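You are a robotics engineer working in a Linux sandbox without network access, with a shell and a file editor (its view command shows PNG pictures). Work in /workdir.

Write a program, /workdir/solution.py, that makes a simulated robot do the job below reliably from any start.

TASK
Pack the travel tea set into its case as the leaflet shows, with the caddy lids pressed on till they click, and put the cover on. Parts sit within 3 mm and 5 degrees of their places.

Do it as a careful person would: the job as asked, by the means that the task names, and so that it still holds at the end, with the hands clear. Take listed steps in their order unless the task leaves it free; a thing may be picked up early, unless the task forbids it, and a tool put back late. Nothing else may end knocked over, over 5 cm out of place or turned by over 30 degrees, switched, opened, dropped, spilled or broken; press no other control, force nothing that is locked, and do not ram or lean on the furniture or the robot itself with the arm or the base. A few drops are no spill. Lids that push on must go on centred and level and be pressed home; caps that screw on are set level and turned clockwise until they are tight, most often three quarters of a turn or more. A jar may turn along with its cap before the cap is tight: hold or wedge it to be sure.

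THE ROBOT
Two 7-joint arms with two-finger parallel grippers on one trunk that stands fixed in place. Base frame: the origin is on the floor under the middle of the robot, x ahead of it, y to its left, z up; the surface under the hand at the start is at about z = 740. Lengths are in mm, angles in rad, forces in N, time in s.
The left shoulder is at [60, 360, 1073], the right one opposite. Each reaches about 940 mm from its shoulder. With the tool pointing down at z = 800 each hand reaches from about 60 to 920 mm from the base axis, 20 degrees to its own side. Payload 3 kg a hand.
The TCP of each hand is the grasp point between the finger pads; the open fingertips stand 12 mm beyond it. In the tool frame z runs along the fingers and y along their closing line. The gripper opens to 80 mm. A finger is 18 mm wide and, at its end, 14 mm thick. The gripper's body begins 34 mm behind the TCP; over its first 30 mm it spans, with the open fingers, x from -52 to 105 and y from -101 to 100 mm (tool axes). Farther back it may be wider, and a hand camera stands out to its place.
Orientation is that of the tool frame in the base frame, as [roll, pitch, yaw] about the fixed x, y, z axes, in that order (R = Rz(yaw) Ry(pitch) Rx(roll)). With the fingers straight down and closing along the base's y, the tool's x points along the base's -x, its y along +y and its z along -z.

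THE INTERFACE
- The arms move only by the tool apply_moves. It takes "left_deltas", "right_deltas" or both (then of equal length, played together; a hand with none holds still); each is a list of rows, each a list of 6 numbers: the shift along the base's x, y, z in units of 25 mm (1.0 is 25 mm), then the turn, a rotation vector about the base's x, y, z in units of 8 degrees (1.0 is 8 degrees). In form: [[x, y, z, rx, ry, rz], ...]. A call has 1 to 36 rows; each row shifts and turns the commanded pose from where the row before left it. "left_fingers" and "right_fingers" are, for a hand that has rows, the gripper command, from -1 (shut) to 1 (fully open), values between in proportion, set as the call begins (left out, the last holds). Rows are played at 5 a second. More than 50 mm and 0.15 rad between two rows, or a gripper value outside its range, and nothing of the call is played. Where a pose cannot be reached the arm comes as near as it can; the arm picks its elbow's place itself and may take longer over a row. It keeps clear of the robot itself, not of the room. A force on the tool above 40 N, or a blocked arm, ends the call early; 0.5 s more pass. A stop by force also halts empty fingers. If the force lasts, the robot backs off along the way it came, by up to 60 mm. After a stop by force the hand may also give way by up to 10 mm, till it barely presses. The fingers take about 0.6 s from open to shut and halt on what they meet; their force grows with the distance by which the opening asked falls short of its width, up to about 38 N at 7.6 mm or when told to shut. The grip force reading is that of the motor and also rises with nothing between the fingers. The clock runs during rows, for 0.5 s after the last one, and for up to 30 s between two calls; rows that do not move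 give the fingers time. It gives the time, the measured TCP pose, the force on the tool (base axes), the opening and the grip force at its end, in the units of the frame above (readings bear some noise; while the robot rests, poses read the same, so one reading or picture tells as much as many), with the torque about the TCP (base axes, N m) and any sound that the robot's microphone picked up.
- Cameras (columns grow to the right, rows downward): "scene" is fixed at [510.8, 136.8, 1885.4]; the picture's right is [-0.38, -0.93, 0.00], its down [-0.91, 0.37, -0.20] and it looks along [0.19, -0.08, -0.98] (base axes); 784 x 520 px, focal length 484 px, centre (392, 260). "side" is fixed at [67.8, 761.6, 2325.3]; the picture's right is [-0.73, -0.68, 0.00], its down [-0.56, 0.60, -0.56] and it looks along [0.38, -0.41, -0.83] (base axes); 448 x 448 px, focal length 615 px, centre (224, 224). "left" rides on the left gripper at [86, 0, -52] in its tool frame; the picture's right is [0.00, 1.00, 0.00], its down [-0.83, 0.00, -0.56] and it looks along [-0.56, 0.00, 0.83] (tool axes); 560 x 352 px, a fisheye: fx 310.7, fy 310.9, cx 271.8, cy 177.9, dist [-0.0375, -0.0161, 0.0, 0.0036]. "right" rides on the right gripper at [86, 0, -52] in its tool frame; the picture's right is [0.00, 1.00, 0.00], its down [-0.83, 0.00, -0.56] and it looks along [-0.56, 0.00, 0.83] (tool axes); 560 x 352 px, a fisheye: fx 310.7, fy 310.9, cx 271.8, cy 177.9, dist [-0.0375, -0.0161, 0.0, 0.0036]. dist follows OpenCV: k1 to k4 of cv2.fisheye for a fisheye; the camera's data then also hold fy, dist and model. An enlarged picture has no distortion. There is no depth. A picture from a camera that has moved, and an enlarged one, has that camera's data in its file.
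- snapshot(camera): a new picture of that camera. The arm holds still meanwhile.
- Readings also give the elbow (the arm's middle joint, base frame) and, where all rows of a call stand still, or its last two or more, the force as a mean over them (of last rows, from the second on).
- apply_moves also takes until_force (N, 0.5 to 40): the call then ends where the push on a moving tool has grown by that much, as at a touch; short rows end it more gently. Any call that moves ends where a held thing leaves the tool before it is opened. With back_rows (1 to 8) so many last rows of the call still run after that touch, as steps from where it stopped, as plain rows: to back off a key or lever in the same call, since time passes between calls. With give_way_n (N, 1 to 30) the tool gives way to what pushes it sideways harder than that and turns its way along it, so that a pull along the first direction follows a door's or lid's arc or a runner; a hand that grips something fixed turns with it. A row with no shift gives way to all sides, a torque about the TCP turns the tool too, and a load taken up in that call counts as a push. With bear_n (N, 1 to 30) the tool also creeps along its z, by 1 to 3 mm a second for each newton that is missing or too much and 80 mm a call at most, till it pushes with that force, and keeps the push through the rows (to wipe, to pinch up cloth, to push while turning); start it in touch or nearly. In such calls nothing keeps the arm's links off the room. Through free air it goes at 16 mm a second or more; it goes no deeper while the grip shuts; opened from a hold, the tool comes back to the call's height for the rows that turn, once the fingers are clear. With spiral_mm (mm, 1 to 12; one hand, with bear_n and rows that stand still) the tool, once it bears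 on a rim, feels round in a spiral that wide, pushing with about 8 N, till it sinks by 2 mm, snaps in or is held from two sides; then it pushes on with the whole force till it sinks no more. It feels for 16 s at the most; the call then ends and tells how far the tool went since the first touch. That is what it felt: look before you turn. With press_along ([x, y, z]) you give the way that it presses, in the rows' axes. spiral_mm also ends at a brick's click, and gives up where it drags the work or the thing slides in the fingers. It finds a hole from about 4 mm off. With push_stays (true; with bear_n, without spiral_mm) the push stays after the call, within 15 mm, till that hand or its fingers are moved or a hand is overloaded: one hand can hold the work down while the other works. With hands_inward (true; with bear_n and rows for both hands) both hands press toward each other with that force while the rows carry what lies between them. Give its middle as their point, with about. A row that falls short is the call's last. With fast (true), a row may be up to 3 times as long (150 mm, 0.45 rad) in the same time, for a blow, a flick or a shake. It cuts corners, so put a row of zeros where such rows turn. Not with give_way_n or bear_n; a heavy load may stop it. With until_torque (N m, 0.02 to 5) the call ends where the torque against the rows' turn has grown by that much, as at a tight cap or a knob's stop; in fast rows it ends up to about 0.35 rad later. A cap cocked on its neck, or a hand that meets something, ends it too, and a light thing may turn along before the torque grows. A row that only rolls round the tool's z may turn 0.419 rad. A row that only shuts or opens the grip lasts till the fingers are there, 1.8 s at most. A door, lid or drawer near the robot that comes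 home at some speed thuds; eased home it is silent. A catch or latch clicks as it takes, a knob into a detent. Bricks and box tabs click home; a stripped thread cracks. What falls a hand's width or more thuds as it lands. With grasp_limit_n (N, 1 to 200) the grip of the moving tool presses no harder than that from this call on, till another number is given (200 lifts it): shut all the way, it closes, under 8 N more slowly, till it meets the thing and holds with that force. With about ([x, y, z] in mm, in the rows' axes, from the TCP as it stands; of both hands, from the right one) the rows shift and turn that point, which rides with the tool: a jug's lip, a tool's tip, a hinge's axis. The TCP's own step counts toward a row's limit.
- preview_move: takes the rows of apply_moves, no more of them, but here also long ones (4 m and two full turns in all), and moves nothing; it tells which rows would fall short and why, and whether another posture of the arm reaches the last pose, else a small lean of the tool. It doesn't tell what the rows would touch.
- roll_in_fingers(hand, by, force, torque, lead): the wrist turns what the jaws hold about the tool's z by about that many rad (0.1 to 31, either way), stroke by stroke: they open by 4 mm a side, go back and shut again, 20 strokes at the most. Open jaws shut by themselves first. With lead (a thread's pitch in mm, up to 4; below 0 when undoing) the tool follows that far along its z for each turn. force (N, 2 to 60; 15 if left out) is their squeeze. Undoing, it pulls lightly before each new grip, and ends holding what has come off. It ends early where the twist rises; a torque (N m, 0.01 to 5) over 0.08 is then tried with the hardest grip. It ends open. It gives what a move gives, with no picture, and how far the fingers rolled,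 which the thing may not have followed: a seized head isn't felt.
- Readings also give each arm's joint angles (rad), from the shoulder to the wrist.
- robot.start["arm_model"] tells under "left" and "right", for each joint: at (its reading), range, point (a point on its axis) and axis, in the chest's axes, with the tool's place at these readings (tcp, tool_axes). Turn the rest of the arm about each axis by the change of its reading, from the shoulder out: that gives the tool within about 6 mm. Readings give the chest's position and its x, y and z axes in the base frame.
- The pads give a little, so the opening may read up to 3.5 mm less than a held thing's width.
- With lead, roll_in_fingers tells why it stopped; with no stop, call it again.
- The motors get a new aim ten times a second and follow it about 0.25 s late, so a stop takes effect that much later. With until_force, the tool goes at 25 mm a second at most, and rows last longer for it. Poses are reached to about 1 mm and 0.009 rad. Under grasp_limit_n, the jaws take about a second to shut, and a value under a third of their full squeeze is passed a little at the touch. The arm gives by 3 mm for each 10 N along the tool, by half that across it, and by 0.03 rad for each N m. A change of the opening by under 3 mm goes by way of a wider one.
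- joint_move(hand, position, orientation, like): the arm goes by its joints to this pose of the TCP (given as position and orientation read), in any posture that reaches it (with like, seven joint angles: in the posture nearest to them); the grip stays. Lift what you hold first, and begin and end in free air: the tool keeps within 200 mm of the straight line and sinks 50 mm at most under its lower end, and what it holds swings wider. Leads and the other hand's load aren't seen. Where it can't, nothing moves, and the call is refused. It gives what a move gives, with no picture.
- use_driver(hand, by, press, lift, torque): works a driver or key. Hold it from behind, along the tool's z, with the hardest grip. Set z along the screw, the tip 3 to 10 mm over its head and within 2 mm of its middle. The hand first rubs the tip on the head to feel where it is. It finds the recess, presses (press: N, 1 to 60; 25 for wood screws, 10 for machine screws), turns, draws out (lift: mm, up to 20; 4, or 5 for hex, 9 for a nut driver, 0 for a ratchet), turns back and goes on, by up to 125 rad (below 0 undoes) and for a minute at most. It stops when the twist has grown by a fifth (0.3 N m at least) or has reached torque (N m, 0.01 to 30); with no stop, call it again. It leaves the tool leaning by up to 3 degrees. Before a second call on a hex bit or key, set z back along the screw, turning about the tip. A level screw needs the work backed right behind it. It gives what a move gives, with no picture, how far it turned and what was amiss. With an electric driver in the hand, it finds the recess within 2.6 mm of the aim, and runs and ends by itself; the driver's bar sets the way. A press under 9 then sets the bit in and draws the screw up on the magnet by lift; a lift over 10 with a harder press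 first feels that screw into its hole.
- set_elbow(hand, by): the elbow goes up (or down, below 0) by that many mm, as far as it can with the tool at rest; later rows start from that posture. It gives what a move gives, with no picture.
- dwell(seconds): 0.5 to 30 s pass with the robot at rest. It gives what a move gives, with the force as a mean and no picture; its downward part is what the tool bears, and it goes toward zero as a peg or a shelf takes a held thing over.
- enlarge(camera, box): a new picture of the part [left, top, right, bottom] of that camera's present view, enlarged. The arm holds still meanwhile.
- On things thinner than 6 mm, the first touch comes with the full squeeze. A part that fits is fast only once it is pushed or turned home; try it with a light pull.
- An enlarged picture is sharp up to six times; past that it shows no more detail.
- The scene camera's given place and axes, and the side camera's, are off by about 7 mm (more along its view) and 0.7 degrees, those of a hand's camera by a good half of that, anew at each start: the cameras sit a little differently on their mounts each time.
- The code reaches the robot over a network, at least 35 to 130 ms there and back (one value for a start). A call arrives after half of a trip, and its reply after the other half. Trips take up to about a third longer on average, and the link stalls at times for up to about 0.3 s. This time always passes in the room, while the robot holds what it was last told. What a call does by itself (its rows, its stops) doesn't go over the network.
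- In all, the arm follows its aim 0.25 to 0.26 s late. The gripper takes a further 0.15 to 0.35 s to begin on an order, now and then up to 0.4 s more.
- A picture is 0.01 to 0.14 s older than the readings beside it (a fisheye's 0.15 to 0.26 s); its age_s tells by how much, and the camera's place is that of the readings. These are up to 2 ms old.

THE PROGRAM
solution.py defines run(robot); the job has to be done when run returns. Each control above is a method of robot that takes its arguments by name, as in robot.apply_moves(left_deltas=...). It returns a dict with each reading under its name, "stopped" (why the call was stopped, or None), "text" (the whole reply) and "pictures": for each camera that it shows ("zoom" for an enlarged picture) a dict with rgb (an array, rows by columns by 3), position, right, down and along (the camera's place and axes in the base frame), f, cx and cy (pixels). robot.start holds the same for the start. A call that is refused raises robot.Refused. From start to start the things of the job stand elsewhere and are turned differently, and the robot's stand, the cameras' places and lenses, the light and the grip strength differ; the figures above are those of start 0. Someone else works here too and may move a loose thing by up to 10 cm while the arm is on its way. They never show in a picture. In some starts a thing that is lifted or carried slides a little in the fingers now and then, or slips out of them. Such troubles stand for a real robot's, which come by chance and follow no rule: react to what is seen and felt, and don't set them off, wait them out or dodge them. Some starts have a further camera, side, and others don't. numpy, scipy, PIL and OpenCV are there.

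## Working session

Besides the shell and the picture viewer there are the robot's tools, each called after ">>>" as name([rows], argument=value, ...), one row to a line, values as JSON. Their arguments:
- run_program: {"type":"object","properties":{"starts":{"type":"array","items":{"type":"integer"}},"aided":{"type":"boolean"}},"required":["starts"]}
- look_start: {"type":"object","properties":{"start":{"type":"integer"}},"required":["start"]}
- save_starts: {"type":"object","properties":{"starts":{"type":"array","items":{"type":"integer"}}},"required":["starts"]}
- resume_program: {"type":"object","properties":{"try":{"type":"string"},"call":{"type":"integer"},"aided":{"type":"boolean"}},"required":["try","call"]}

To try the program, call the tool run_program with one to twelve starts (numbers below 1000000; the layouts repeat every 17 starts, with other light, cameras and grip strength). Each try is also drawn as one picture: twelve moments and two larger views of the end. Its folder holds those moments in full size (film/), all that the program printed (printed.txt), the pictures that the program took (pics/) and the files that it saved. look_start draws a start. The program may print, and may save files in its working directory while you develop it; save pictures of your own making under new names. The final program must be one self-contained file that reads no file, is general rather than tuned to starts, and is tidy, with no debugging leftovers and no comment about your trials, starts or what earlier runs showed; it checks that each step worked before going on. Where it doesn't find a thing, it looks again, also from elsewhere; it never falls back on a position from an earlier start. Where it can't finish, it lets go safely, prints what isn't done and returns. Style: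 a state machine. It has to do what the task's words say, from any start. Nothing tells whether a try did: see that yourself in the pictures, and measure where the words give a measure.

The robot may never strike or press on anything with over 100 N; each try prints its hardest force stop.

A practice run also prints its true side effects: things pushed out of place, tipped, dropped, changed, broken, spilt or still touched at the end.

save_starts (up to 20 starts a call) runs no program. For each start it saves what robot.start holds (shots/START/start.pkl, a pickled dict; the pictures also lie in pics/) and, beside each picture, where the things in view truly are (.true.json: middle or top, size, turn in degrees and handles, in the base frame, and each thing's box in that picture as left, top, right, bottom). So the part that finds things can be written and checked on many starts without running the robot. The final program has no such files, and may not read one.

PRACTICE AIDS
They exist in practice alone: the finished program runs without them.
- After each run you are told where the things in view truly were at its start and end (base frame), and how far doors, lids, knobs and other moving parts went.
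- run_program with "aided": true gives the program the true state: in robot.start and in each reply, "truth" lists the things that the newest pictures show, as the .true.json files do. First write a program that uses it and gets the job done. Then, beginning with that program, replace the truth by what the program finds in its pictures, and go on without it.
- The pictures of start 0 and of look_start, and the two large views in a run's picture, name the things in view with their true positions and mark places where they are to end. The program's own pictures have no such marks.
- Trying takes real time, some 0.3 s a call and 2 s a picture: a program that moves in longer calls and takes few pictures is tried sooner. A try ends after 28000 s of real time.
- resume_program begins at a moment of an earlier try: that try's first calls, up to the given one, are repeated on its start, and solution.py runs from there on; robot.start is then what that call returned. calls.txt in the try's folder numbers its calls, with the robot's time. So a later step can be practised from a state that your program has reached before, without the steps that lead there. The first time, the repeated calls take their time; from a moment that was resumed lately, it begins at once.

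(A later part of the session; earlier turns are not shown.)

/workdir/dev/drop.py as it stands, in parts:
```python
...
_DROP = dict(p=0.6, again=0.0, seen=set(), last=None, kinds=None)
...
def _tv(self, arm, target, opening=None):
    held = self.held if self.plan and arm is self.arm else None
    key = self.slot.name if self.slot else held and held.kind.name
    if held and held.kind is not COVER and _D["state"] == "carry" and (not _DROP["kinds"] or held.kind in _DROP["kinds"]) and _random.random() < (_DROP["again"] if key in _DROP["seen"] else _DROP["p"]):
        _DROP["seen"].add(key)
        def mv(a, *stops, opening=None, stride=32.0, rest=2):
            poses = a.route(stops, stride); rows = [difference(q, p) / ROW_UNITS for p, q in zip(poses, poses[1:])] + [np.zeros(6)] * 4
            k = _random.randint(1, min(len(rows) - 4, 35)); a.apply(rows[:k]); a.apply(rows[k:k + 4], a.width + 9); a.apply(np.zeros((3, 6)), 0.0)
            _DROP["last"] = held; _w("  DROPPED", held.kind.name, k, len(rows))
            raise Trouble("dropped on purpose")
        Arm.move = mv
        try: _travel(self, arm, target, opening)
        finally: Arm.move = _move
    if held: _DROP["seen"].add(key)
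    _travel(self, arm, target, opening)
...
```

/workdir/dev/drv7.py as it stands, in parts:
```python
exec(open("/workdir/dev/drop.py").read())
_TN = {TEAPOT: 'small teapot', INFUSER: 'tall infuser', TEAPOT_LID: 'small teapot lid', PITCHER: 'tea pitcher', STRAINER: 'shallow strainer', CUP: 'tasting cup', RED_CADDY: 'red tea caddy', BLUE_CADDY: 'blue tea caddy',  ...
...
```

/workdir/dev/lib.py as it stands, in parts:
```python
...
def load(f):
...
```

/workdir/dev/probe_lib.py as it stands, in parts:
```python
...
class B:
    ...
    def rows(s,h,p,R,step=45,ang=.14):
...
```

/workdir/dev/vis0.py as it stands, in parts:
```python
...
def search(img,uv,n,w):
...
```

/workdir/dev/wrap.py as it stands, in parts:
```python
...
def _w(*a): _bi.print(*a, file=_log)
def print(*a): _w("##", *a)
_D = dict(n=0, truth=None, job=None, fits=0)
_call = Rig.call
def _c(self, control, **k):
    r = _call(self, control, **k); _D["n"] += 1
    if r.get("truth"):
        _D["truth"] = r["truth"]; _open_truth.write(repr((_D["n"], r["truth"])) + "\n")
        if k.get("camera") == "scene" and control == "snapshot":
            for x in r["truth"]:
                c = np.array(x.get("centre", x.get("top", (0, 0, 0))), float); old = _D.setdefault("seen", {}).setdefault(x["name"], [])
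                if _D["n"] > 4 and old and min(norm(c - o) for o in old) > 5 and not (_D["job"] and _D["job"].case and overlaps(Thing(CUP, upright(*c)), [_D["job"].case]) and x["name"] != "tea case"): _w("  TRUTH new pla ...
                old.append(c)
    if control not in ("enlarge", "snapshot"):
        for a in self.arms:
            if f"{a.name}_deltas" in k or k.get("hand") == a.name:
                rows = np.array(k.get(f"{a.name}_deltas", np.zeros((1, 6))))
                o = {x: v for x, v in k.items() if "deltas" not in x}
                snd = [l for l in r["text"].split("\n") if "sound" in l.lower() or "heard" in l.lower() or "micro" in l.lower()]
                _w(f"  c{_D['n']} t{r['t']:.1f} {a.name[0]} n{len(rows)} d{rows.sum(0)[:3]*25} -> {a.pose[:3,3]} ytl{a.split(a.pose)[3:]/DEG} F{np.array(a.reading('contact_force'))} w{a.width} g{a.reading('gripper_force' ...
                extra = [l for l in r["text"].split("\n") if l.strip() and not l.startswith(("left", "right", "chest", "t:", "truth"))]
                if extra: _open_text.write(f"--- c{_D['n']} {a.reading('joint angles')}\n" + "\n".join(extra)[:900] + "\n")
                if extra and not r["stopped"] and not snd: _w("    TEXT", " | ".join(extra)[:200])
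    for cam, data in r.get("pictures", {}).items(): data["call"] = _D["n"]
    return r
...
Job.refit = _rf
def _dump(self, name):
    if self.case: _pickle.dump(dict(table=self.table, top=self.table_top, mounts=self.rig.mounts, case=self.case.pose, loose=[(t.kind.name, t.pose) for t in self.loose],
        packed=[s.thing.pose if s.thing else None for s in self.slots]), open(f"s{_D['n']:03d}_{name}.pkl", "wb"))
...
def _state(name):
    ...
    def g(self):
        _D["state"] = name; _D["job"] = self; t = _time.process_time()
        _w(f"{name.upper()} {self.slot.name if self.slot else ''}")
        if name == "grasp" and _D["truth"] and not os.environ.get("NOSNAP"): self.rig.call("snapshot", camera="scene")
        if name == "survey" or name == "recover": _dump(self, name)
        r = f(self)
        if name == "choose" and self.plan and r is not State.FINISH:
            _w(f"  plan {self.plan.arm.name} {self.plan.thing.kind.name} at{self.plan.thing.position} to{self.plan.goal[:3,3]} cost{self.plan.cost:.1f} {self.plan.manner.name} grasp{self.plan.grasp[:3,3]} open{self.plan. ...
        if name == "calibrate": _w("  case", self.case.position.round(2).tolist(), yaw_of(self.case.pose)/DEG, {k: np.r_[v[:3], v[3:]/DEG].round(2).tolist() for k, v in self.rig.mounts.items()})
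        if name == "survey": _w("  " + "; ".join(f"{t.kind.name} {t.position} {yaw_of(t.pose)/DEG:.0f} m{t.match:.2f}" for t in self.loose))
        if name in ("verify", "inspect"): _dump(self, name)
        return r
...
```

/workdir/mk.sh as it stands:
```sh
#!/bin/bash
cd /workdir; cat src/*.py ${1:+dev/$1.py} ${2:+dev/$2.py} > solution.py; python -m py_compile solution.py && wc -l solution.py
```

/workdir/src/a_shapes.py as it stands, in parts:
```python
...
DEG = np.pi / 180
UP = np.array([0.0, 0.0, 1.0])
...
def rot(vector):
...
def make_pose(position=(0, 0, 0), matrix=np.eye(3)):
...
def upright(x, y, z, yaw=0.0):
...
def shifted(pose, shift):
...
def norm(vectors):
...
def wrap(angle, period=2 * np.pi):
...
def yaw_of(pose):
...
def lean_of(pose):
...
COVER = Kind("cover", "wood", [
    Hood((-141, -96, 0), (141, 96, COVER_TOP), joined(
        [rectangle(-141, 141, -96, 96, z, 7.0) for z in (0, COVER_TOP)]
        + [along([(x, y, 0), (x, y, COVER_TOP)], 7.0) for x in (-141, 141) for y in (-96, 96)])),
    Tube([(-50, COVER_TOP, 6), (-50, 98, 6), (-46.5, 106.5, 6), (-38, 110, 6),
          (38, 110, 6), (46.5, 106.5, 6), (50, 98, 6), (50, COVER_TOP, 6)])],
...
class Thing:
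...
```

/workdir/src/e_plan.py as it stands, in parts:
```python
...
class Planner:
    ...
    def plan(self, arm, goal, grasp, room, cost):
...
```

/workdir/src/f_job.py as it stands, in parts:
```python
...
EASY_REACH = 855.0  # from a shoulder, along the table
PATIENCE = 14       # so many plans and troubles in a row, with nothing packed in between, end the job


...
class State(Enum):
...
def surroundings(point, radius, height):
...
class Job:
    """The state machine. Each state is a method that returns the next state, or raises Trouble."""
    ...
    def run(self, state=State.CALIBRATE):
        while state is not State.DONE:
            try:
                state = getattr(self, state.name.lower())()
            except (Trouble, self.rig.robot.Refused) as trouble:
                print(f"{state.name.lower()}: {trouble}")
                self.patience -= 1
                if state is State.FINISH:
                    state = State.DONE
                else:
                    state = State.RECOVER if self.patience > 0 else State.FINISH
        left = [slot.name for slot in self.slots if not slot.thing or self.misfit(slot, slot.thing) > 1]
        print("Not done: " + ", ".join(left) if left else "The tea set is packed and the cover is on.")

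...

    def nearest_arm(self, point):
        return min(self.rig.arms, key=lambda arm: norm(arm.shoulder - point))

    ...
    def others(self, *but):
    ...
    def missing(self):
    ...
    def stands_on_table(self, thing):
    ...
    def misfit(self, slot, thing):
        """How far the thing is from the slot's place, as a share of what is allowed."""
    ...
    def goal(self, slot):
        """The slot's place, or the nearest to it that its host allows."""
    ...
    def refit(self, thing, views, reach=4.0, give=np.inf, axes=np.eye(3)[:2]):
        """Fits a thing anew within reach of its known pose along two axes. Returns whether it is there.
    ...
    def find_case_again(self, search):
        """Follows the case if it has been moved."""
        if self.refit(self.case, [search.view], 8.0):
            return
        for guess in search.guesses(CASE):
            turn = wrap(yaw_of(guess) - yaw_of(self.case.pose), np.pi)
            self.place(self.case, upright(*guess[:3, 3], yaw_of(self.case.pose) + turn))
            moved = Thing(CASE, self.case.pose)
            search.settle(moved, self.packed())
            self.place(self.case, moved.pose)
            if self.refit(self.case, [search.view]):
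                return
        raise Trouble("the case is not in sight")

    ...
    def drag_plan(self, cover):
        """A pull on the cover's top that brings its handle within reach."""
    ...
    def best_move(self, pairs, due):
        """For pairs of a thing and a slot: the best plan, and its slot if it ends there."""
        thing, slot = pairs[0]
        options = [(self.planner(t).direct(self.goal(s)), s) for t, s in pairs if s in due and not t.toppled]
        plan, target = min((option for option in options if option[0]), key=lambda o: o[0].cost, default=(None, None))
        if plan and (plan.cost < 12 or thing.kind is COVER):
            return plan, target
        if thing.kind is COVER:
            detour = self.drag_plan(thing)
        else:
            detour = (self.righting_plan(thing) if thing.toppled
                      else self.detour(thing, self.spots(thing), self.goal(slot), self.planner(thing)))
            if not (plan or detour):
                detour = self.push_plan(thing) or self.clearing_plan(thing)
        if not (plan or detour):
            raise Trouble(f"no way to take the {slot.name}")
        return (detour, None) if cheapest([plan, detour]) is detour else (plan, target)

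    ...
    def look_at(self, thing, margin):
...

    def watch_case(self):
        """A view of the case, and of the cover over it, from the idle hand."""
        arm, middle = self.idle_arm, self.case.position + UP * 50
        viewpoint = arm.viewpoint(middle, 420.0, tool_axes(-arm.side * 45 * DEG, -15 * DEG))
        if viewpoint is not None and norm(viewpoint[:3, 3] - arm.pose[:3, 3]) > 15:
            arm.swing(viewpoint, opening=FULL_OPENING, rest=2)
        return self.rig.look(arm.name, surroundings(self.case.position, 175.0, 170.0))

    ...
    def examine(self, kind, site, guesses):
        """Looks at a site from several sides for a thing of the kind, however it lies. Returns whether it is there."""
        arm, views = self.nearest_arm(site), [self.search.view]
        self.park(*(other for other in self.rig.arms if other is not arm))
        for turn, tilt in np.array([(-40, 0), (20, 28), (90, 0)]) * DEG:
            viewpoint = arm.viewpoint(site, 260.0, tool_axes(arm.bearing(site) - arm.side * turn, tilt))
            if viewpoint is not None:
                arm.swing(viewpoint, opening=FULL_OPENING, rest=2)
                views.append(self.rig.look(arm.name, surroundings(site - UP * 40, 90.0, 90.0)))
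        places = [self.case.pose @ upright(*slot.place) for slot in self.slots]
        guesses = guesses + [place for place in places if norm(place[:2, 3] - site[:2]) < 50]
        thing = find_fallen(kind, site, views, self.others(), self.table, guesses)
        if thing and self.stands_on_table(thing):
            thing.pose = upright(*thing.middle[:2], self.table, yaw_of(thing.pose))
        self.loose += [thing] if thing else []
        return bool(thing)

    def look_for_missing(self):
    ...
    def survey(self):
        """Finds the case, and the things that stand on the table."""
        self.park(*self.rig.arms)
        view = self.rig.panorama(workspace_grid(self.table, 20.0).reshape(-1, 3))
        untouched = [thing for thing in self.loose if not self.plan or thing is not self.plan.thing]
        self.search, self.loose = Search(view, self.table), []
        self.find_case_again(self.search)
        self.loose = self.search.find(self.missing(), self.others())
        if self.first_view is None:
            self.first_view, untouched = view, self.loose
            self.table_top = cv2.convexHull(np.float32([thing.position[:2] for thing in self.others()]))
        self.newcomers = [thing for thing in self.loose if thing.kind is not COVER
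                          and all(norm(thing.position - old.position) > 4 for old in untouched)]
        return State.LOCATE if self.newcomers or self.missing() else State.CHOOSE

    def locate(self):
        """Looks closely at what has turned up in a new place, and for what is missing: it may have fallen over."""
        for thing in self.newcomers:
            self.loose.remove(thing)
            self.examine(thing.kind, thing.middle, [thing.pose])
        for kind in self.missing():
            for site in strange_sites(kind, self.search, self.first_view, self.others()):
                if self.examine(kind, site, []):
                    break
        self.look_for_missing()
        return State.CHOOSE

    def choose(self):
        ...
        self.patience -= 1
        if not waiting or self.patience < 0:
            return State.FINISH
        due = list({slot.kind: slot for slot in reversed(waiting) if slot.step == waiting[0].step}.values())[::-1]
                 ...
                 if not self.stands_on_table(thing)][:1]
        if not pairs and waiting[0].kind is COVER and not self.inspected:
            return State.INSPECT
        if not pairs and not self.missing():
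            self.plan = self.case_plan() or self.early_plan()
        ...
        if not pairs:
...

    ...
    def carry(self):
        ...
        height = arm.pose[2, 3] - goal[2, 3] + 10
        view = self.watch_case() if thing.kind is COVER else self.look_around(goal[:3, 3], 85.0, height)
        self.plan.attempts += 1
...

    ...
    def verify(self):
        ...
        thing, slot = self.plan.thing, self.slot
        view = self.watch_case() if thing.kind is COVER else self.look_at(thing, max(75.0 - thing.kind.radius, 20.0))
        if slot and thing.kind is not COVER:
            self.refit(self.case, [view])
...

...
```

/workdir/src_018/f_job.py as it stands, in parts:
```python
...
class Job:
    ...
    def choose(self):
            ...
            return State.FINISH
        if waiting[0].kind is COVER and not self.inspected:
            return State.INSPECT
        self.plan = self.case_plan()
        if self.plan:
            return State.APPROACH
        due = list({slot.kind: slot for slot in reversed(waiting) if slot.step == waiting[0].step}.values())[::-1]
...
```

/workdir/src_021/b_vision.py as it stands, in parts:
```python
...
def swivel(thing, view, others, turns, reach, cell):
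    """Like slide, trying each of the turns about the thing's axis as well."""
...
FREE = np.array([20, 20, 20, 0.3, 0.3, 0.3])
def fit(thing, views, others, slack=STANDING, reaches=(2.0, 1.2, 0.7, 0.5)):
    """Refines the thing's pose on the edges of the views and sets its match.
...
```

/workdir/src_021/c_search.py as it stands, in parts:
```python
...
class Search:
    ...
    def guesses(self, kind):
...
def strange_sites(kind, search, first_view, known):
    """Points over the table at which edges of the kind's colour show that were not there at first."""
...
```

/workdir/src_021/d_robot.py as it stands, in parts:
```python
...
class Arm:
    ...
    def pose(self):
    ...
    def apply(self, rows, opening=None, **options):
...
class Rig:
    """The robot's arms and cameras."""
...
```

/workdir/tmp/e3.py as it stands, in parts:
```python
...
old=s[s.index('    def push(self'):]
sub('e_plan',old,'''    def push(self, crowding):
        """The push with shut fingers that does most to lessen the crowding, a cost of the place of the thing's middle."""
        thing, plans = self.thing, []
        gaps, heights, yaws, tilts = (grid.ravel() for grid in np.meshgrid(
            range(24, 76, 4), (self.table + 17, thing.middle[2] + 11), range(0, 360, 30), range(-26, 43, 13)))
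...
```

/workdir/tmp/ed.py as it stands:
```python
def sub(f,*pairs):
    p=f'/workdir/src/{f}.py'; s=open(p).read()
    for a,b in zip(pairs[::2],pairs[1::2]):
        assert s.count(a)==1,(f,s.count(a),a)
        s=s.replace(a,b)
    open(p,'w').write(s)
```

```bash
cd /workdir/tmp && cat > e4.py <<'EOF'
from ed import sub
open('/workdir/src/c_search.py','a').write('''

def find_cover(search):
    """The cover, also where it rests aslant on other things; else None."""
    view, trials = search.view, []
    for guess in search.guesses(COVER)[:2]:
        ray = (view.eye - guess[:3, 3]) / (view.eye - guess[:3, 3])[2]
        for height, *tilt in [(0, 0, 0), (35, 0, 0), (30, 0.2, 0), (30, -0.2, 0), (30, 0, 0.15), (30, 0, -0.15)]:
            trials.append(Thing(COVER, shifted(guess, ray * height) @ make_pose(matrix=rot((*tilt, 0)))))
            swivel(trials[-1], view, [], np.array([-4, 0, 4]) * DEG, 24, 4.0)
            fit(trials[-1], [view], [], FREE, (10, 7, 5, 3, 2, 1.2, 0.7, 0.5))
    return max((trial for trial in trials if trial.match > 0.45), key=lambda trial: trial.match, default=None)
''')
sub('f_job',
'''PATIENCE = 14       # so many plans and troubles in a row, with nothing packed in between, end the job
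''','''PATIENCE = 16       # so many plans and troubles in a row, with nothing packed in between, end the job
TIME_LIMIT = 3000.0     # s
''',
'''                    state = State.RECOVER if self.patience > 0 else State.FINISH
''','''                    state = State.FINISH if self.exhausted() else State.RECOVER
''',
'''    def nearest_arm(self, point):''','''    def exhausted(self):
        return self.patience < 0 or self.rig.readings["t"] > TIME_LIMIT

    def nearest_arm(self, point):''',
'''        if not waiting or self.patience < 0:
''','''        if not waiting or self.exhausted():
''',
'''        """Follows the case if it has been moved."""
        if self.refit(self.case, [search.view], 8.0):
            return
''','''        """Follows the case if it has been moved. Under a fallen cover it cannot be seen."""
        if self.refit(self.case, [search.view], 8.0):
            return
        cover = self.missing() == [COVER] and find_cover(search)
        if cover and norm(cover.position - self.case.position) < 200:
            return
''',
'''        if thing.kind is COVER:
            detour = self.drag_plan(thing)
''','''        if thing.kind is COVER and self.stands_on_table(thing):
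            detour = self.drag_plan(thing)
''',
'''    def watch_case(self):
        """A view of the case, and of the cover over it, from the idle hand."""
        arm, middle = self.idle_arm, self.case.position + UP * 50
''','''    def watch(self, point):
        """A view from the idle hand of a place on the table, and of the cover over it."""
        foot = np.r_[point[:2], self.table]
        arm, middle = self.idle_arm, foot + UP * 50
''',
'''surroundings(self.case.position, 175.0, 170.0))''','''surroundings(foot, 175.0, 170.0))''',
'''view = self.watch_case() if thing.kind is COVER else self.look_around''','''view = self.watch(goal[:3, 3]) if thing.kind is COVER else self.look_around''',
'''        view = self.watch_case() if thing.kind is COVER else self.look_at(thing, max(75.0 - thing.kind.radius, 20.0))
''','''        margin = max(75.0 - thing.kind.radius, 20.0)
        view = self.watch(thing.position) if thing.kind is COVER else self.look_at(thing, margin)
''',
'''        thing = find_fallen(kind, site, views, self.others(), self.table, guesses)
        if thing and self.stands_on_table(thing):
            thing.pose = upright(*thing.middle[:2], self.table, yaw_of(thing.pose))
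        self.loose += [thing] if thing else []
        return bool(thing)
''','''        return self.note(find_fallen(kind, site, views, self.others(), self.table, guesses))

    def note(self, thing):
        """Adds what was found, if anything, to the loose things. Returns whether there was something."""
        if thing and self.stands_on_table(thing):
            thing.pose = upright(*thing.middle[:2], self.table, yaw_of(thing.pose))
        self.loose += [thing] if thing else []
        return bool(thing)
''',
'''        self.newcomers = [thing for thing in self.loose if thing.kind is not COVER
                          and all(norm(thing.position - old.position) > 4 for old in untouched)]
''','''        self.newcomers = [thing for thing in self.loose if all(norm(thing.position - old.position) > 4 for old in untouched)]
''',
'''            self.examine(thing.kind, thing.middle, [thing.pose])
        for kind in self.missing():
            for site in strange_sites(kind, self.search, self.first_view, self.others()):
''','''            if thing.kind is not COVER:
                self.examine(thing.kind, thing.middle, [thing.pose])
        if COVER in self.missing() and self.note(find_cover(self.search)):
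            self.inspected &= self.misfit(self.slots[-1], self.loose[-1]) < 5
        for kind in self.missing():
            for site in strange_sites(kind, self.search, self.first_view, self.others()):
''',
'''        if not pairs and waiting[0].kind is COVER and not self.inspected:
            return State.INSPECT
''','''        if waiting[0].kind is COVER and not self.inspected:
            if not pairs:
                return State.INSPECT
            due = []
''')
EOF
python e4.py && cd .. && python - <<'EOF'
p='/workdir/dev/wrap.py'; s=open(p).read()
s=s.replace('''    r = _call(self, control, **k); _D["n"] += 1
''','''    if _time.time() - _T0 > _D.get("cap", 70) * 60: raise SystemError("DEV TIME CAP")
    r = _call(self, control, **k); _D["n"] += 1
''').replace('_call = Rig.call','_call = Rig.call; _T0 = _time.time()')
s=s.replace('def _dump(self, name):','''_ff = find_fallen
def find_fallen(kind, site, views, known, table, places):
    t0 = _time.process_time(); r = _ff(kind, site, views, known, table, places); tag = f"e{_D['n']:03d}_{kind.name.replace(' ','_')}"
    _pickle.dump(dict(kind=kind.name, site=site, table=table, places=places, others=[(o.kind.name, o.pose.copy()) for o in known], pose=r and r.pose.copy(), truth=_D["truth"],
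        views=[(dict(v.data, rgb=cv2.imencode(".png", v.data["rgb"])[1]), v.axes, v.eye, [(b.kind.solids[0].low, b.kind.solids[0].high, b.pose) for b in v.blockers]) for v in views]), open(tag + ".pkl", "wb"))
    _w(f"  FOUND {tag} site{site} ->", r and f"{r.middle} lean{lean_of(r.pose)/DEG:.0f} m{r.match:.2f}", f"cpu{_time.process_time()-t0:.0f}"); return r
_fc = find_cover
def find_cover(search):
    r = _fc(search); _w("  FOUND cover", r and f"{r.middle} yaw{yaw_of(r.pose)/DEG:.1f} lean{lean_of(r.pose)/DEG:.1f} m{r.match:.2f}"); return r
def _dump(self, name):''')
s=s.replace('''cost{self.plan.cost:.1f} {self.plan.manner.name}''','''lean{lean_of(self.plan.thing.pose)/DEG:.0f}>{lean_of(self.plan.goal)/DEG:.0f} cost{self.plan.cost:.1f} {self.plan.manner.name}''')
open(p,'w').write(s)
p='/workdir/dev/drop.py'; s=open(p).read()
s=s.replace('held and held.kind is not COVER and _D["state"]','held and not held.toppled and _D["state"]').replace('k = _random.randint(1, min(len(rows) - 4, 35)); a.apply(rows[:k]);','k = _random.randint(3, len(rows) - 4); a.apply(rows[:min(k, 36)]); k > 36 and a.apply(rows[36:k]);')
open(p,'w').write(s)
EOF
cat > dev/drv8.py <<'EOF'


# dev driver: parts of the job in another order, with things dropped on purpose
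exec(open("/workdir/dev/drop.py").read())
_DROP.update(p=0.85, again=0.45); _D["cap"] = 50
_init = Job.__init__
def _ini(self, robot):
    _init(self, robot)
    pick = int(abs(robot.start["left_position"][0]) * 10) % 4; _w("VARIANT", pick)
    first = [(3, 4), (5, 6), (7, 8, 9), (10,)][pick]
    for s in self.slots: s.step -= 20 * (s.step in first)
    order = sorted(self.slots, key=lambda s: s.step); cover = self.slots[-1]
    Job.open_slots = lambda self: [s for s in order if not s.thing]
    if pick == 3:
        _DROP.update(p=1.0, again=0.8); Job.inspect = lambda self: (setattr(self, "inspected", True), State.CHOOSE)[1]
        _miss = Job.missing; Job.case_plan = Job.early_plan = lambda self: None
        _fca = Job.find_case_again
        def fca(self, search):
            Job.missing = lambda self: [COVER]
            try: _fca(self, search)
            finally: Job.missing = _miss
        Job.find_case_again = fca
        _ch = Job.choose; Job.choose = lambda self: State.FINISH if cover.thing else _ch(self)
    Job.case_plan = Job.early_plan = lambda self: None
Job.__init__ = _ini
EOF
./mk.sh wrap drv8; python - <<'EOF'
import pickle
print([ (s,int(abs(pickle.load(open(f'/workdir/shots/{s}/start.pkl','rb'))["left_position"][0])*10)%4) for s in range(17)])
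EOF
python dev/t5.py 0 3
```

```text
2266 solution.py
[(0, 0), (1, 2), (2, 3), (3, 0), (4, 3), (5, 0), (6, 1), (7, 2), (8, 2), (9, 3), (10, 2), (11, 2), (12, 2), (13, 2), (14, 0), (15, 2), (16, 0)]
0 12s [12] teapot r c12.7  t38 by[-86. -32.] -50; teapot r c4.9  t-20
3 13s [12] teapot r c13.2 HOOK[-3. -4. 57.] t38 by[-70. -45.] -50; teapot r c2.5  t-20
```

```bash
cd /workdir && python - <<'EOF'
p='/workdir/dev/drv8.py'; s=open(p).read()
s=s.replace('''pick = int(abs(robot.start["left_position"][0]) * 10) % 4;''','''pick = [0, 1, 2, 3, 0, 2, 3, 0, 1, 2, 3, 0][_ticket() % 12];''').replace('_init = Job.__init__','''def _ticket():
    for i in range(1000):
        try: os.mkdir(f"/workdir/tmp/tickets/{i}"); return i
        except FileExistsError: pass
        except OSError: return _random.randrange(12)
_init = Job.__init__''')
open(p,'w').write(s)
EOF
rm -rf tmp/tickets; mkdir -p tmp/tickets; chmod 777 tmp/tickets; ./mk.sh wrap drv8
```

```text
2271 solution.py
```

>>> run_program(starts=[17,18,19,20,21,22,23,24,25,26,27,28], aided=true)

```text
start 17: the program ran to its end; ended at 723 s after 223 calls; force stops 0; side effects: tset cup4 is still touched; picture: runs/024_start17/film.png
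truly, at the start (base frame, mm): tea case middle [787.0, -55.0, 758.0], turned -91.0 degrees; small teapot middle [946.0, -303.0, 765.0], turned -47.0 degrees; tall infuser middle [937.0, -440.0, 761.0], turned -89.0 degrees; small teapot lid middle [812.0, -280.0, 753.0], turned -81.0 degrees; tea pitcher middle [818.0, -369.0, 769.0], turned -96.0 degrees; shallow strainer middle [794.0, -505.0, 753.0], turned -85.0 degrees; tasting cup middle [675.0, 156.0, 756.0], turned -106.0 degrees; tasting cup middle [667.0, 232.0, 756.0], turned -91.0 degrees; tasting cup middle [637.0, 335.0, 756.0], turned -119.0 degrees; tasting cup middle [771.0, 141.0, 756.0], turned -77.0 degrees; tasting cup middle [748.0, 249.0, 756.0], turned -73.0 degrees; tasting cup middle [757.0, 343.0, 756.0], turned -92.0 degrees; red tea caddy middle [637.0, -174.0, 769.0], turned -100.0 degrees; blue tea caddy middle [736.0, -296.0, 769.0], turned -114.0 degrees; tea scoop middle [682.0, -457.0, 749.0], turned 1.0 degrees; case cover middle [925.0, 250.0, 799.0], turned -90.0 degrees
truly, at the end (base frame, mm): tea case middle [787.0, -55.0, 758.0], turned -91.0 degrees; small teapot middle [946.0, -303.0, 765.0], turned -47.0 degrees; tall infuser middle [937.0, -440.0, 761.0], turned -89.0 degrees; small teapot lid middle [812.0, -280.0, 753.0], turned -81.0 degrees; tea pitcher middle [818.0, -369.0, 769.0], turned -96.0 degrees; shallow strainer middle [794.0, -505.0, 753.0], turned -85.0 degrees; tasting cup middle [735.0, 48.0, 777.0], turned -150.0 degrees; tasting cup middle [732.0, -23.0, 774.0], turned -70.0 degrees; tasting cup middle [637.0, 335.0, 756.0], turned -119.0 degrees; tasting cup middle [771.0, 141.0, 756.0], turned -77.0 degrees; tasting cup middle [733.0, -23.0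, 783.0], turned -120.0 degrees; tasting cup middle [757.0, 343.0, 756.0], turned -92.0 degrees; red tea caddy middle [637.0, -174.0, 769.0], turned -100.0 degrees; blue tea caddy middle [736.0, -296.0, 769.0], turned -114.0 degrees; tea scoop middle [682.0, -457.0, 749.0], turned 1.0 degrees; case cover middle [925.0, 250.0, 799.0], turned -90.0 degrees
^^^^^
  File "<string>", line 17, in _tv
  File "solution.py", line 1762, in travel
    arm.move(*stops, target, opening=opening, stride=32.0 if held else 46.0, rest=2)
    ~~~~~~~~^^^^^^^^^^^^^^^^^^^^^^^^^^^^^^^^^^^^^^^^^^^^^^^^^^^^^^^^^^^^^^^^^^^^^^^^
  File "<string>", line 13, in mv
    return self.randrange(a, b+1)
           ~~~~~~~~~~~~~~^^^^^^^^
    raise ValueError(f"empty range in randrange({start}, {stop})")
ValueError: empty range in randrange(3, 3)

start 18: the simulator could not run this start; take another

start 19: the simulator could not run this start; take another

start 20: the program ran to its end; ended at 1351 s after 449 calls; force stops 0; side effects: tset cup3 is still touched; picture: runs/024_start20/film.png
truly, at the start (base frame, mm): tea case middle [768.0, -65.0, 758.0], turned -96.0 degrees; small teapot middle [955.0, -315.0, 765.0], turned -55.0 degrees; tall infuser middle [913.0, -472.0, 761.0], turned -73.0 degrees; small teapot lid middle [847.0, -285.0, 753.0], turned -96.0 degrees; tea pitcher middle [809.0, -369.0, 769.0], turned -107.0 degrees; shallow strainer middle [833.0, -465.0, 753.0], turned -88.0 degrees; tasting cup middle [652.0, 139.0, 756.0], turned -110.0 degrees; tasting cup middle [659.0, 250.0, 756.0], turned -91.0 degrees; tasting cup middle [672.0, 333.0, 756.0], turned -104.0 degrees; tasting cup middle [743.0, 160.0, 756.0], turned -85.0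 degrees; tasting cup middle [760.0, 237.0, 756.0], turned -87.0 degrees; tasting cup middle [756.0, 328.0, 756.0], turned -110.0 degrees; red tea caddy middle [733.0, -258.0, 769.0], turned -98.0 degrees; blue tea caddy middle [730.0, -345.0, 769.0], turned -90.0 degrees; tea scoop middle [657.0, -444.0, 749.0], turned 19.0 degrees; case cover middle [925.0, 250.0, 799.0], turned -90.0 degrees
truly, at the end (base frame, mm): tea case middle [768.0, -65.0, 758.0], turned -96.0 degrees; small teapot middle [955.0, -315.0, 765.0], turned -55.0 degrees; tall infuser middle [913.0, -472.0, 761.0], turned -73.0 degrees; small teapot lid middle [847.0, -285.0, 753.0], turned -96.0 degrees; tea pitcher middle [809.0, -369.0, 769.0], turned -107.0 degrees; shallow strainer middle [833.0, -465.0, 753.0], turned -88.0 degrees; tasting cup middle [724.0, 39.0, 774.0], turned -116.0 degrees; tasting cup middle [724.0, 38.0, 783.0], turned -150.0 degrees; tasting cup middle [716.0, -27.0, 783.0], turned -133.0 degrees; tasting cup middle [719.0, -6.0, 826.0], turned -88.0 degrees; tasting cup middle [716.0, -25.0, 774.0], turned -113.0 degrees; tasting cup middle [709.0, -92.0, 774.0], turned -136.0 degrees; red tea caddy middle [733.0, -258.0, 769.0], turned -98.0 degrees; blue tea caddy middle [730.0, -345.0, 769.0], turned -90.0 degrees; tea scoop middle [657.0, -444.0, 749.0], turned 19.0 degrees; case cover middle [925.0, 250.0, 799.0], turned -90.0 degrees
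avel
    arm.move(*stops, target, opening=opening, stride=32.0 if held else 46.0, rest=2)
    ~~~~~~~~^^^^^^^^^^^^^^^^^^^^^^^^^^^^^^^^^^^^^^^^^^^^^^^^^^^^^^^^^^^^^^^^^^^^^^^^
  File "<string>", line 13, in mv
  File "solution.py", line 1050, in apply
    return self.rig.call("apply_moves", **{f"{self.name}_deltas": np.round(rows, 5).tolist()}, **options)
           ~~~~~~~~~~~~~^^^^^^^^^^^^^^^^^^^^^^^^^^^^^^^^^^^^^^^^^^^^^^^^^^^^^^^^^^^^^^^^^^^^^^^^^^^^^^^^^
  File "solution.py", line 2169, in _c
    if _time.time() - _T0 > _D.get("cap", 70) * 60: raise SystemError("DEV TIME CAP")
                                                    ^^^^^^^^^^^^^^^^^^^^^^^^^^^^^^^^^
SystemError: DEV TIME CAP

start 21: the simulator could not run this start; take another

start 22: the simulator could not run this start; take another

start 23: the program ran to its end; ended at 1114 s after 305 calls; force stops 0; side effects: none; picture: runs/024_start23/film.png
truly, at the start (base frame, mm): tea case middle [752.0, -69.0, 758.0], turned -95.0 degrees; small teapot middle [911.0, -231.0, 765.0], turned -95.0 degrees; tall infuser middle [920.0, -341.0, 761.0], turned -87.0 degrees; small teapot lid middle [827.0, -272.0, 753.0], turned -82.0 degrees; tea pitcher middle [815.0, -349.0, 769.0], turned -93.0 degrees; shallow strainer middle [872.0, -440.0, 753.0], turned -80.0 degrees; tasting cup middle [699.0, 165.0, 756.0], turned -87.0 degrees; tasting cup middle [647.0, 246.0, 756.0], turned -98.0 degrees; tasting cup middle [682.0, 332.0, 756.0], turned -74.0 degrees; tasting cup middle [780.0, 134.0, 756.0], turned -89.0 degrees; tasting cup middle [763.0, 243.0, 756.0], turned -87.0 degrees; tasting cup middle [767.0, 361.0, 756.0], turned -87.0 degrees; red tea caddy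 middle [753.0, -277.0, 769.0], turned -87.0 degrees; blue tea caddy middle [724.0, -368.0, 769.0], turned -102.0 degrees; tea scoop middle [663.0, -473.0, 749.0], turned 33.0 degrees; case cover middle [925.0, 250.0, 799.0], turned -90.0 degrees
truly, at the end (base frame, mm): tea case middle [752.0, -69.0, 758.0], turned -95.0 degrees; small teapot middle [933.0, -255.0, 773.0], turned -91.0 degrees; tall infuser middle [661.0, 116.0, 761.0], turned -45.0 degrees; small teapot lid middle [787.0, -436.0, 753.0], turned -97.0 degrees; tea pitcher middle [800.0, -105.0, 787.0], turned -91.0 degrees; shallow strainer middle [872.0, -440.0, 753.0], turned -80.0 degrees; tasting cup middle [699.0, 165.0, 756.0], turned -87.0 degrees; tasting cup middle [647.0, 246.0, 756.0], turned -98.0 degrees; tasting cup middle [682.0, 332.0, 756.0], turned -74.0 degrees; tasting cup middle [780.0, 134.0, 756.0], turned -89.0 degrees; tasting cup middle [763.0, 243.0, 756.0], turned -87.0 degrees; tasting cup middle [767.0, 361.0, 756.0], turned -87.0 degrees; red tea caddy middle [753.0, -277.0, 769.0], turned -87.0 degrees; blue tea caddy middle [724.0, -368.0, 769.0], turned -102.0 degrees; tea scoop middle [663.0, -473.0, 749.0], turned 33.0 degrees; case cover middle [925.0, 250.0, 799.0], turned -90.0 degrees

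start 24: the simulator could not run this start; take another

start 25: the program ran to its end; ended at 1301 s after 405 calls; force stops 0; side effects: tset cup2 is still touched; picture: runs/024_start25/film.png
truly, at the start (base frame, mm): tea case middle [715.0, -61.0, 758.0], turned -86.0 degrees; small teapot middle [929.0, -281.0, 765.0], turned -74.0 degrees; tall infuser middle [939.0, -466.0, 761.0], turned -116.0 degrees; small teapot lid middle [813.0, -254.0, 753.0], turned -90.0 degrees; tea pitcher middle [817.0, -346.0, 769.0], turned -75.0 degrees; shallow strainer middle [838.0, -444.0, 753.0], turned -106.0 degrees; tasting cup middle [647.0, 145.0, 756.0], turned -89.0 degrees; tasting cup middle [675.0, 244.0, 756.0], turned -78.0 degrees; tasting cup middle [630.0, 350.0, 756.0], turned -100.0 degrees; tasting cup middle [731.0, 156.0, 756.0], turned -79.0 degrees; tasting cup middle [752.0, 242.0, 756.0], turned -90.0 degrees; tasting cup middle [733.0, 335.0, 756.0], turned -106.0 degrees; red tea caddy middle [739.0, -282.0, 769.0], turned -98.0 degrees; blue tea caddy middle [744.0, -387.0, 769.0], turned -89.0 degrees; tea scoop middle [681.0, -474.0, 749.0], turned 38.0 degrees; case cover middle [912.0, 257.0, 799.0], turned -89.0 degrees
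truly, at the end (base frame, mm): tea case middle [715.0, -61.0, 758.0], turned -86.0 degrees; small teapot middle [929.0, -281.0, 765.0], turned -74.0 degrees; tall infuser middle [939.0, -466.0, 761.0], turned -116.0 degrees; small teapot lid middle [813.0, -254.0, 753.0], turned -90.0 degrees; tea pitcher middle [817.0, -346.0, 769.0], turned -75.0 degrees; shallow strainer middle [838.0, -444.0, 753.0], turned -106.0 degrees; tasting cup middle [657.0, -33.0, 774.0], turned -104.0 degrees; tasting cup middle [661.0, -98.0, 774.0], turned -99.0 degrees; tasting cup middle [650.0, 34.0, 792.0], turned -136.0 degrees; tasting cup middle [652.0, 34.0, 774.0], turned -84.0 degrees; tasting cup middle [752.0, 242.0, 756.0], turned -90.0 degrees; tasting cup middle [651.0, 34.0, 783.0], turned -123.0 degrees; red tea caddy middle [739.0, -282.0, 769.0], turned -98.0 degrees; blue tea caddy middle [744.0, -387.0, 769.0], turned -89.0 degrees; tea scoop middle [681.0, -474.0, 749.0], turned 38.0 degrees; case cover middle [912.0, 257.0, 799.0], turned -89.0 degrees
 stopped = self.play(way, **options)
  File "solution.py", line 1057, in play
    stopped = self.apply(rows[first:first + 36], **options)["stopped"]
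              ~~~~~~~~~~^^^^^^^^^^^^^^^^^^^^^^^^^^^^^^^^^^^
  File "solution.py", line 1050, in apply
    return self.rig.call("apply_moves", **{f"{self.name}_deltas": np.round(rows, 5).tolist()}, **options)
           ~~~~~~~~~~~~~^^^^^^^^^^^^^^^^^^^^^^^^^^^^^^^^^^^^^^^^^^^^^^^^^^^^^^^^^^^^^^^^^^^^^^^^^^^^^^^^^
  File "solution.py", line 2169, in _c
    if _time.time() - _T0 > _D.get("cap", 70) * 60: raise SystemError("DEV TIME CAP")
                                                    ^^^^^^^^^^^^^^^^^^^^^^^^^^^^^^^^^
SystemError: DEV TIME CAP

start 26: the program ran to its end; ended at 1387 s after 434 calls; force stops 0; side effects: none; picture: runs/024_start26/film.png
truly, at the start (base frame, mm): tea case middle [751.0, -62.0, 758.0], turned -84.0 degrees; small teapot middle [923.0, -284.0, 765.0], turned -101.0 degrees; tall infuser middle [920.0, -443.0, 761.0], turned -74.0 degrees; small teapot lid middle [825.0, -260.0, 753.0], turned -76.0 degrees; tea pitcher middle [814.0, -380.0, 769.0], turned -104.0 degrees; shallow strainer middle [809.0, -501.0, 753.0], turned -78.0 degrees; tasting cup middle [671.0, 146.0, 756.0], turned -75.0 degrees; tasting cup middle [645.0, 231.0, 756.0], turned -73.0 degrees; tasting cup middle [696.0, 330.0, 756.0], turned -76.0 degrees; tasting cup middle [765.0, 162.0, 756.0], turned -93.0 degrees; tasting cup middle [727.0, 246.0, 756.0], turned -88.0 degrees; tasting cup middle [778.0, 373.0, 756.0], turned -99.0 degrees; red tea caddy middle [748.0, -275.0, 769.0], turned -89.0 degrees; blue tea caddy middle [723.0, -363.0, 769.0], turned -83.0 degrees; tea scoop middle [670.0, -459.0, 749.0], turned -20.0 degrees; case cover middle [925.0, 250.0, 799.0], turned -90.0 degrees
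truly, at the end (base frame, mm): tea case middle [751.0, -62.0, 758.0], turned -84.0 degrees; small teapot middle [923.0, -284.0, 765.0], turned -101.0 degrees; tall infuser middle [920.0, -443.0, 761.0], turned -74.0 degrees; small teapot lid middle [825.0, -260.0, 753.0], turned -76.0 degrees; tea pitcher middle [814.0, -380.0, 769.0], turned -104.0 degrees; shallow strainer middle [809.0, -501.0, 753.0], turned -78.0 degrees; tasting cup middle [686.0, 30.0, 774.0], turned -98.0 degrees; tasting cup middle [691.0, -35.0, 774.0], turned -88.0 degrees; tasting cup middle [686.0, 262.0, 758.0], turned -54.0 degrees; tasting cup middle [656.0, 186.0, 756.0], turned -33.0 degrees; tasting cup middle [690.0, -34.0, 783.0], turned -109.0 degrees; tasting cup middle [778.0, 373.0, 756.0], turned -99.0 degrees; red tea caddy middle [748.0, -275.0, 769.0], turned -89.0 degrees; blue tea caddy middle [723.0, -363.0, 769.0], turned -83.0 degrees; tea scoop middle [670.0, -459.0, 749.0], turned -20.0 degrees; case cover middle [925.0, 250.0, 799.0], turned -90.0 degrees
 stopped = self.play(way, **options)
  File "solution.py", line 1057, in play
    stopped = self.apply(rows[first:first + 36], **options)["stopped"]
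              ~~~~~~~~~~^^^^^^^^^^^^^^^^^^^^^^^^^^^^^^^^^^^
  File "solution.py", line 1050, in apply
    return self.rig.call("apply_moves", **{f"{self.name}_deltas": np.round(rows, 5).tolist()}, **options)
           ~~~~~~~~~~~~~^^^^^^^^^^^^^^^^^^^^^^^^^^^^^^^^^^^^^^^^^^^^^^^^^^^^^^^^^^^^^^^^^^^^^^^^^^^^^^^^^
  File "solution.py", line 2169, in _c
    if _time.time() - _T0 > _D.get("cap", 70) * 60: raise SystemError("DEV TIME CAP")
                                                    ^^^^^^^^^^^^^^^^^^^^^^^^^^^^^^^^^
SystemError: DEV TIME CAP

start 27: the program ran to its end; ended at 723 s after 181 calls; force stops 0; side effects: tset pot is still touched; picture: runs/024_start27/film.png
truly, at the start (base frame, mm): tea case middle [783.0, -74.0, 758.0], turned -91.0 degrees; small teapot middle [922.0, -313.0, 765.0], turned -70.0 degrees; tall infuser middle [901.0, -438.0, 761.0], turned -86.0 degrees; small teapot lid middle [825.0, -260.0, 753.0], turned -90.0 degrees; tea pitcher middle [813.0, -342.0, 769.0], turned -61.0 degrees; shallow strainer middle [815.0, -473.0, 753.0], turned -105.0 degrees; tasting cup middle [624.0, 105.0, 756.0], turned -90.0 degrees; tasting cup middle [659.0, 204.0, 756.0], turned -120.0 degrees; tasting cup middle [683.0, 336.0, 756.0], turned -63.0 degrees; tasting cup middle [742.0, 152.0, 756.0], turned -85.0 degrees; tasting cup middle [761.0, 245.0, 756.0], turned -105.0 degrees; tasting cup middle [767.0, 358.0, 756.0], turned -78.0 degrees; red tea caddy middle [635.0, -205.0, 769.0], turned -94.0 degrees; blue tea caddy middle [718.0, -269.0, 769.0], turned -112.0 degrees; tea scoop middle [680.0, -475.0, 749.0], turned 26.0 degrees; case cover middle [913.0, 241.0, 799.0], turned -91.0 degrees
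truly, at the end (base frame, mm): tea case middle [783.0, -75.0, 758.0], turned -91.0 degrees; small teapot middle [890.0, -337.0, 765.0], turned -92.0 degrees; tall infuser middle [901.0, -438.0, 761.0], turned -86.0 degrees; small teapot lid middle [826.0, -255.0, 753.0], turned -90.0 degrees; tea pitcher middle [832.0, -109.0, 787.0], turned -90.0 degrees; shallow strainer middle [815.0, -473.0, 753.0], turned -105.0 degrees; tasting cup middle [624.0, 105.0, 756.0], turned -90.0 degrees; tasting cup middle [659.0, 204.0, 756.0], turned -120.0 degrees; tasting cup middle [683.0, 336.0, 756.0], turned -63.0 degrees; tasting cup middle [742.0, 152.0, 756.0], turned -85.0 degrees; tasting cup middle [761.0, 245.0, 756.0], turned -105.0 degrees; tasting cup middle [767.0, 358.0, 756.0], turned -78.0 degrees; red tea caddy middle [635.0, -205.0, 769.0], turned -94.0 degrees; blue tea caddy middle [718.0, -269.0, 769.0], turned -112.0 degrees; tea scoop middle [680.0, -475.0, 749.0], turned 26.0 degrees; case cover middle [913.0, 241.0, 799.0], turned -91.0 degrees
^^^^^
  File "<string>", line 17, in _tv
  File "solution.py", line 1762, in travel
    arm.move(*stops, target, opening=opening, stride=32.0 if held else 46.0, rest=2)
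    ~~~~~~~~^^^^^^^^^^^^^^^^^^^^^^^^^^^^^^^^^^^^^^^^^^^^^^^^^^^^^^^^^^^^^^^^^^^^^^^^
  File "<string>", line 13, in mv
    return self.randrange(a, b+1)
           ~~~~~~~~~~~~~~^^^^^^^^
    raise ValueError(f"empty range in randrange({start}, {stop})")
ValueError: empty range in randrange(3, 3)

start 28: the program ran to its end; ended at 1258 s after 337 calls; force stops 0; side effects: none; picture: runs/024_start28/film.png
truly, at the start (base frame, mm): tea case middle [763.0, -64.0, 758.0], turned -91.0 degrees; small teapot middle [948.0, -275.0, 765.0], turned -103.0 degrees; tall infuser middle [924.0, -434.0, 761.0], turned -83.0 degrees; small teapot lid middle [850.0, -279.0, 753.0], turned -113.0 degrees; tea pitcher middle [808.0, -368.0, 769.0], turned -115.0 degrees; shallow strainer middle [773.0, -506.0, 753.0], turned -79.0 degrees; tasting cup middle [669.0, 132.0, 756.0], turned -82.0 degrees; tasting cup middle [662.0, 224.0, 756.0], turned -110.0 degrees; tasting cup middle [662.0, 374.0, 756.0], turned -94.0 degrees; tasting cup middle [772.0, 148.0, 756.0], turned -105.0 degrees; tasting cup middle [766.0, 245.0, 756.0], turned -93.0 degrees; tasting cup middle [766.0, 375.0, 756.0], turned -77.0 degrees; red tea caddy middle [730.0, -269.0, 769.0], turned -98.0 degrees; blue tea caddy middle [725.0, -366.0, 769.0], turned -95.0 degrees; tea scoop middle [662.0, -476.0, 749.0], turned 27.0 degrees; case cover middle [925.0, 250.0, 799.0], turned -90.0 degrees
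truly, at the end (base frame, mm): tea case middle [763.0, -64.0, 758.0], turned -91.0 degrees; small teapot middle [814.0, 2.0, 783.0], turned -91.0 degrees; tall infuser middle [946.0, -134.0, 761.0], turned -116.0 degrees; small teapot lid middle [850.0, -279.0, 753.0], turned -113.0 degrees; tea pitcher middle [812.0, -100.0, 787.0], turned -90.0 degrees; shallow strainer middle [812.0, -99.0, 811.0], turned -32.0 degrees; tasting cup middle [669.0, 132.0, 756.0], turned -82.0 degrees; tasting cup middle [662.0, 224.0, 756.0], turned -110.0 degrees; tasting cup middle [662.0, 374.0, 756.0], turned -94.0 degrees; tasting cup middle [772.0, 148.0, 756.0], turned -105.0 degrees; tasting cup middle [766.0, 245.0, 756.0], turned -93.0 degrees; tasting cup middle [766.0, 375.0, 756.0], turned -77.0 degrees; red tea caddy middle [730.0, -269.0, 769.0], turned -98.0 degrees; blue tea caddy middle [725.0, -366.0, 769.0], turned -95.0 degrees; tea scoop middle [662.0, -476.0, 749.0], turned 27.0 degrees; case cover middle [925.0, 250.0, 799.0], turned -90.0 degrees
 stopped = self.play(way, **options)
  File "solution.py", line 1057, in play
    stopped = self.apply(rows[first:first + 36], **options)["stopped"]
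              ~~~~~~~~~~^^^^^^^^^^^^^^^^^^^^^^^^^^^^^^^^^^^
  File "solution.py", line 1050, in apply
    return self.rig.call("apply_moves", **{f"{self.name}_deltas": np.round(rows, 5).tolist()}, **options)
           ~~~~~~~~~~~~~^^^^^^^^^^^^^^^^^^^^^^^^^^^^^^^^^^^^^^^^^^^^^^^^^^^^^^^^^^^^^^^^^^^^^^^^^^^^^^^^^
  File "solution.py", line 2169, in _c
    if _time.time() - _T0 > _D.get("cap", 70) * 60: raise SystemError("DEV TIME CAP")
                                                    ^^^^^^^^^^^^^^^^^^^^^^^^^^^^^^^^^
SystemError: DEV TIME CAP
```

```bash
cd /workdir; ls -d runs/024*; ls tmp/tickets | wc -l; free -m | head -2; cat /sys/fs/cgroup/memory.events /sys/fs/cgroup/memory.peak /sys/fs/cgroup/memory.max 2>/dev/null | tr '\n' ' '; df -h /workdir /tmp | tail -2; du -sh runs; for d in runs/024*; do echo $d $(grep VARIANT $d/log.txt) $(wc -l < $d/log.txt); done
```

```text
runs/024_start17
runs/024_start18
runs/024_start19
runs/024_start20
runs/024_start21
runs/024_start22
runs/024_start23
runs/024_start24
runs/024_start25
runs/024_start26
runs/024_start27
runs/024_start28
12
               total        used        free      shared  buff/cache   available
Mem:            3987         423        3018          13         817        3563
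/dev/vda        252G  7.4G   74G  10% /
/dev/vda        252G  7.4G   74G  10% /
5.9G	runs
runs/024_start17 VARIANT 0 235
runs/024_start18 VARIANT 3 21
runs/024_start19 VARIANT 3 35
runs/024_start20 VARIANT 0 512
runs/024_start21 VARIANT 3 43
runs/024_start22 VARIANT 1 44
runs/024_start23 VARIANT 2 303
runs/024_start24 VARIANT 1 21
runs/024_start25 VARIANT 0 487
runs/024_start26 VARIANT 0 446
runs/024_start27 VARIANT 2 202
runs/024_start28 VARIANT 2 415
```

```bash
cd /workdir && for s in 18 19 21 22 24; do echo "== $s"; tail -3 runs/024_start$s/log.txt | cut -c1-170; cat runs/024_start$s/printed.txt 2>/dev/null | tail -3; done; dmesg 2>/dev/null | grep -iE 'oom|killed' | tail -8 | cut -c1-200
```

```text
== 18
  case [740.98, -69.71, 740.43] -89.97339345414824 {'scene': [-1.93, 1.48, 18.15, 0.07, -0.1, -0.03], 'left': [2.11, 4.57, 5.71, 0.68, -0.02, 0.15], 'right': [-1.66, 0.55
SURVEY 
  f001_survey_case cNone ok=True m1.00 at[741.  -69.7 740.4] yaw-89.98 lean0.0 moved[0. 0. 0.] [ 0.  0. -0.] free[ 0.  -0.1  0.3] [-0. -0.  0.] m1.00>1.00
== 19
  c42 t135.9 l n5 d[ -0.5   0.4 -19.6] -> [910.  264.  853.3] ytl[-89.3   0.3  24. ] F[0.4 0.5 0. ] w40.4 g0.1 {'until_force': 7.0}  
  c43 t138.6 l n6 d[0. 0. 0.] -> [910.  263.9 853.4] ytl[-89.4   0.3  24. ] F[-0.8  0.5 -0.1] w11.3 g29.6 {'grasp_limit_n': 200.0, 'left_fingers': -1.0}  
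CARRY cover
== 21
SURVEY cover
  c48 t132.3 l n21 d[-377.8  297.8  128.6] -> [ 411.2  428.6 1033.3] ytl[ 0.   0.1 -0.1] F[ 0.3  0.4 -0.3] w79.5 g0.0 {'left_fingers': 1.0}  
  f003_survey_case cNone ok=True m0.90 at[784.9 -55.5 740.4] yaw-85.41 lean0.0 moved[-0. -0.  0.] [-0. -0.  0.] free[-0.1 -0.1  0.4] [-0.1  0.  -0. ] m0.90>0.90
== 22
SURVEY blue caddy
  c48 t132.9 r n14 d[-325.  -260.7  120.5] -> [ 412.4 -428.  1033.2] ytl[ 0.2 -0.3  0.1] F[ 0.3 -0.5  0.1] w79.7 g0.0 {'right_fingers': 1.0}  
  f003_survey_case cNone ok=True m0.97 at[771.3 -59.1 740.3] yaw-82.31 lean0.0 moved[ 0. -0. -0.] [0. 0. 0.] free[-0.1  0.1  0.2] [ 0.   0.1 -0. ] m0.97>0.97
== 24
  case [773.93, -58.52, 740.14] -97.47914437734241 {'scene': [-1.87, -4.67, -0.01, 0.09, -0.06, 0.09], 'left': [2.14, -0.64, 6.79, 0.04, 0.62, 0.21], 'right': [-4.3, 2.44
SURVEY 
  f001_survey_case cNone ok=True m1.00 at[774.  -58.5 740.1] yaw-97.49 lean0.0 moved[ 0. -0.  0.] [-0.  0. -0.] free[-0.1 -0.   0.1] [-0.1  0.2 -0. ] m1.00>1.00
```

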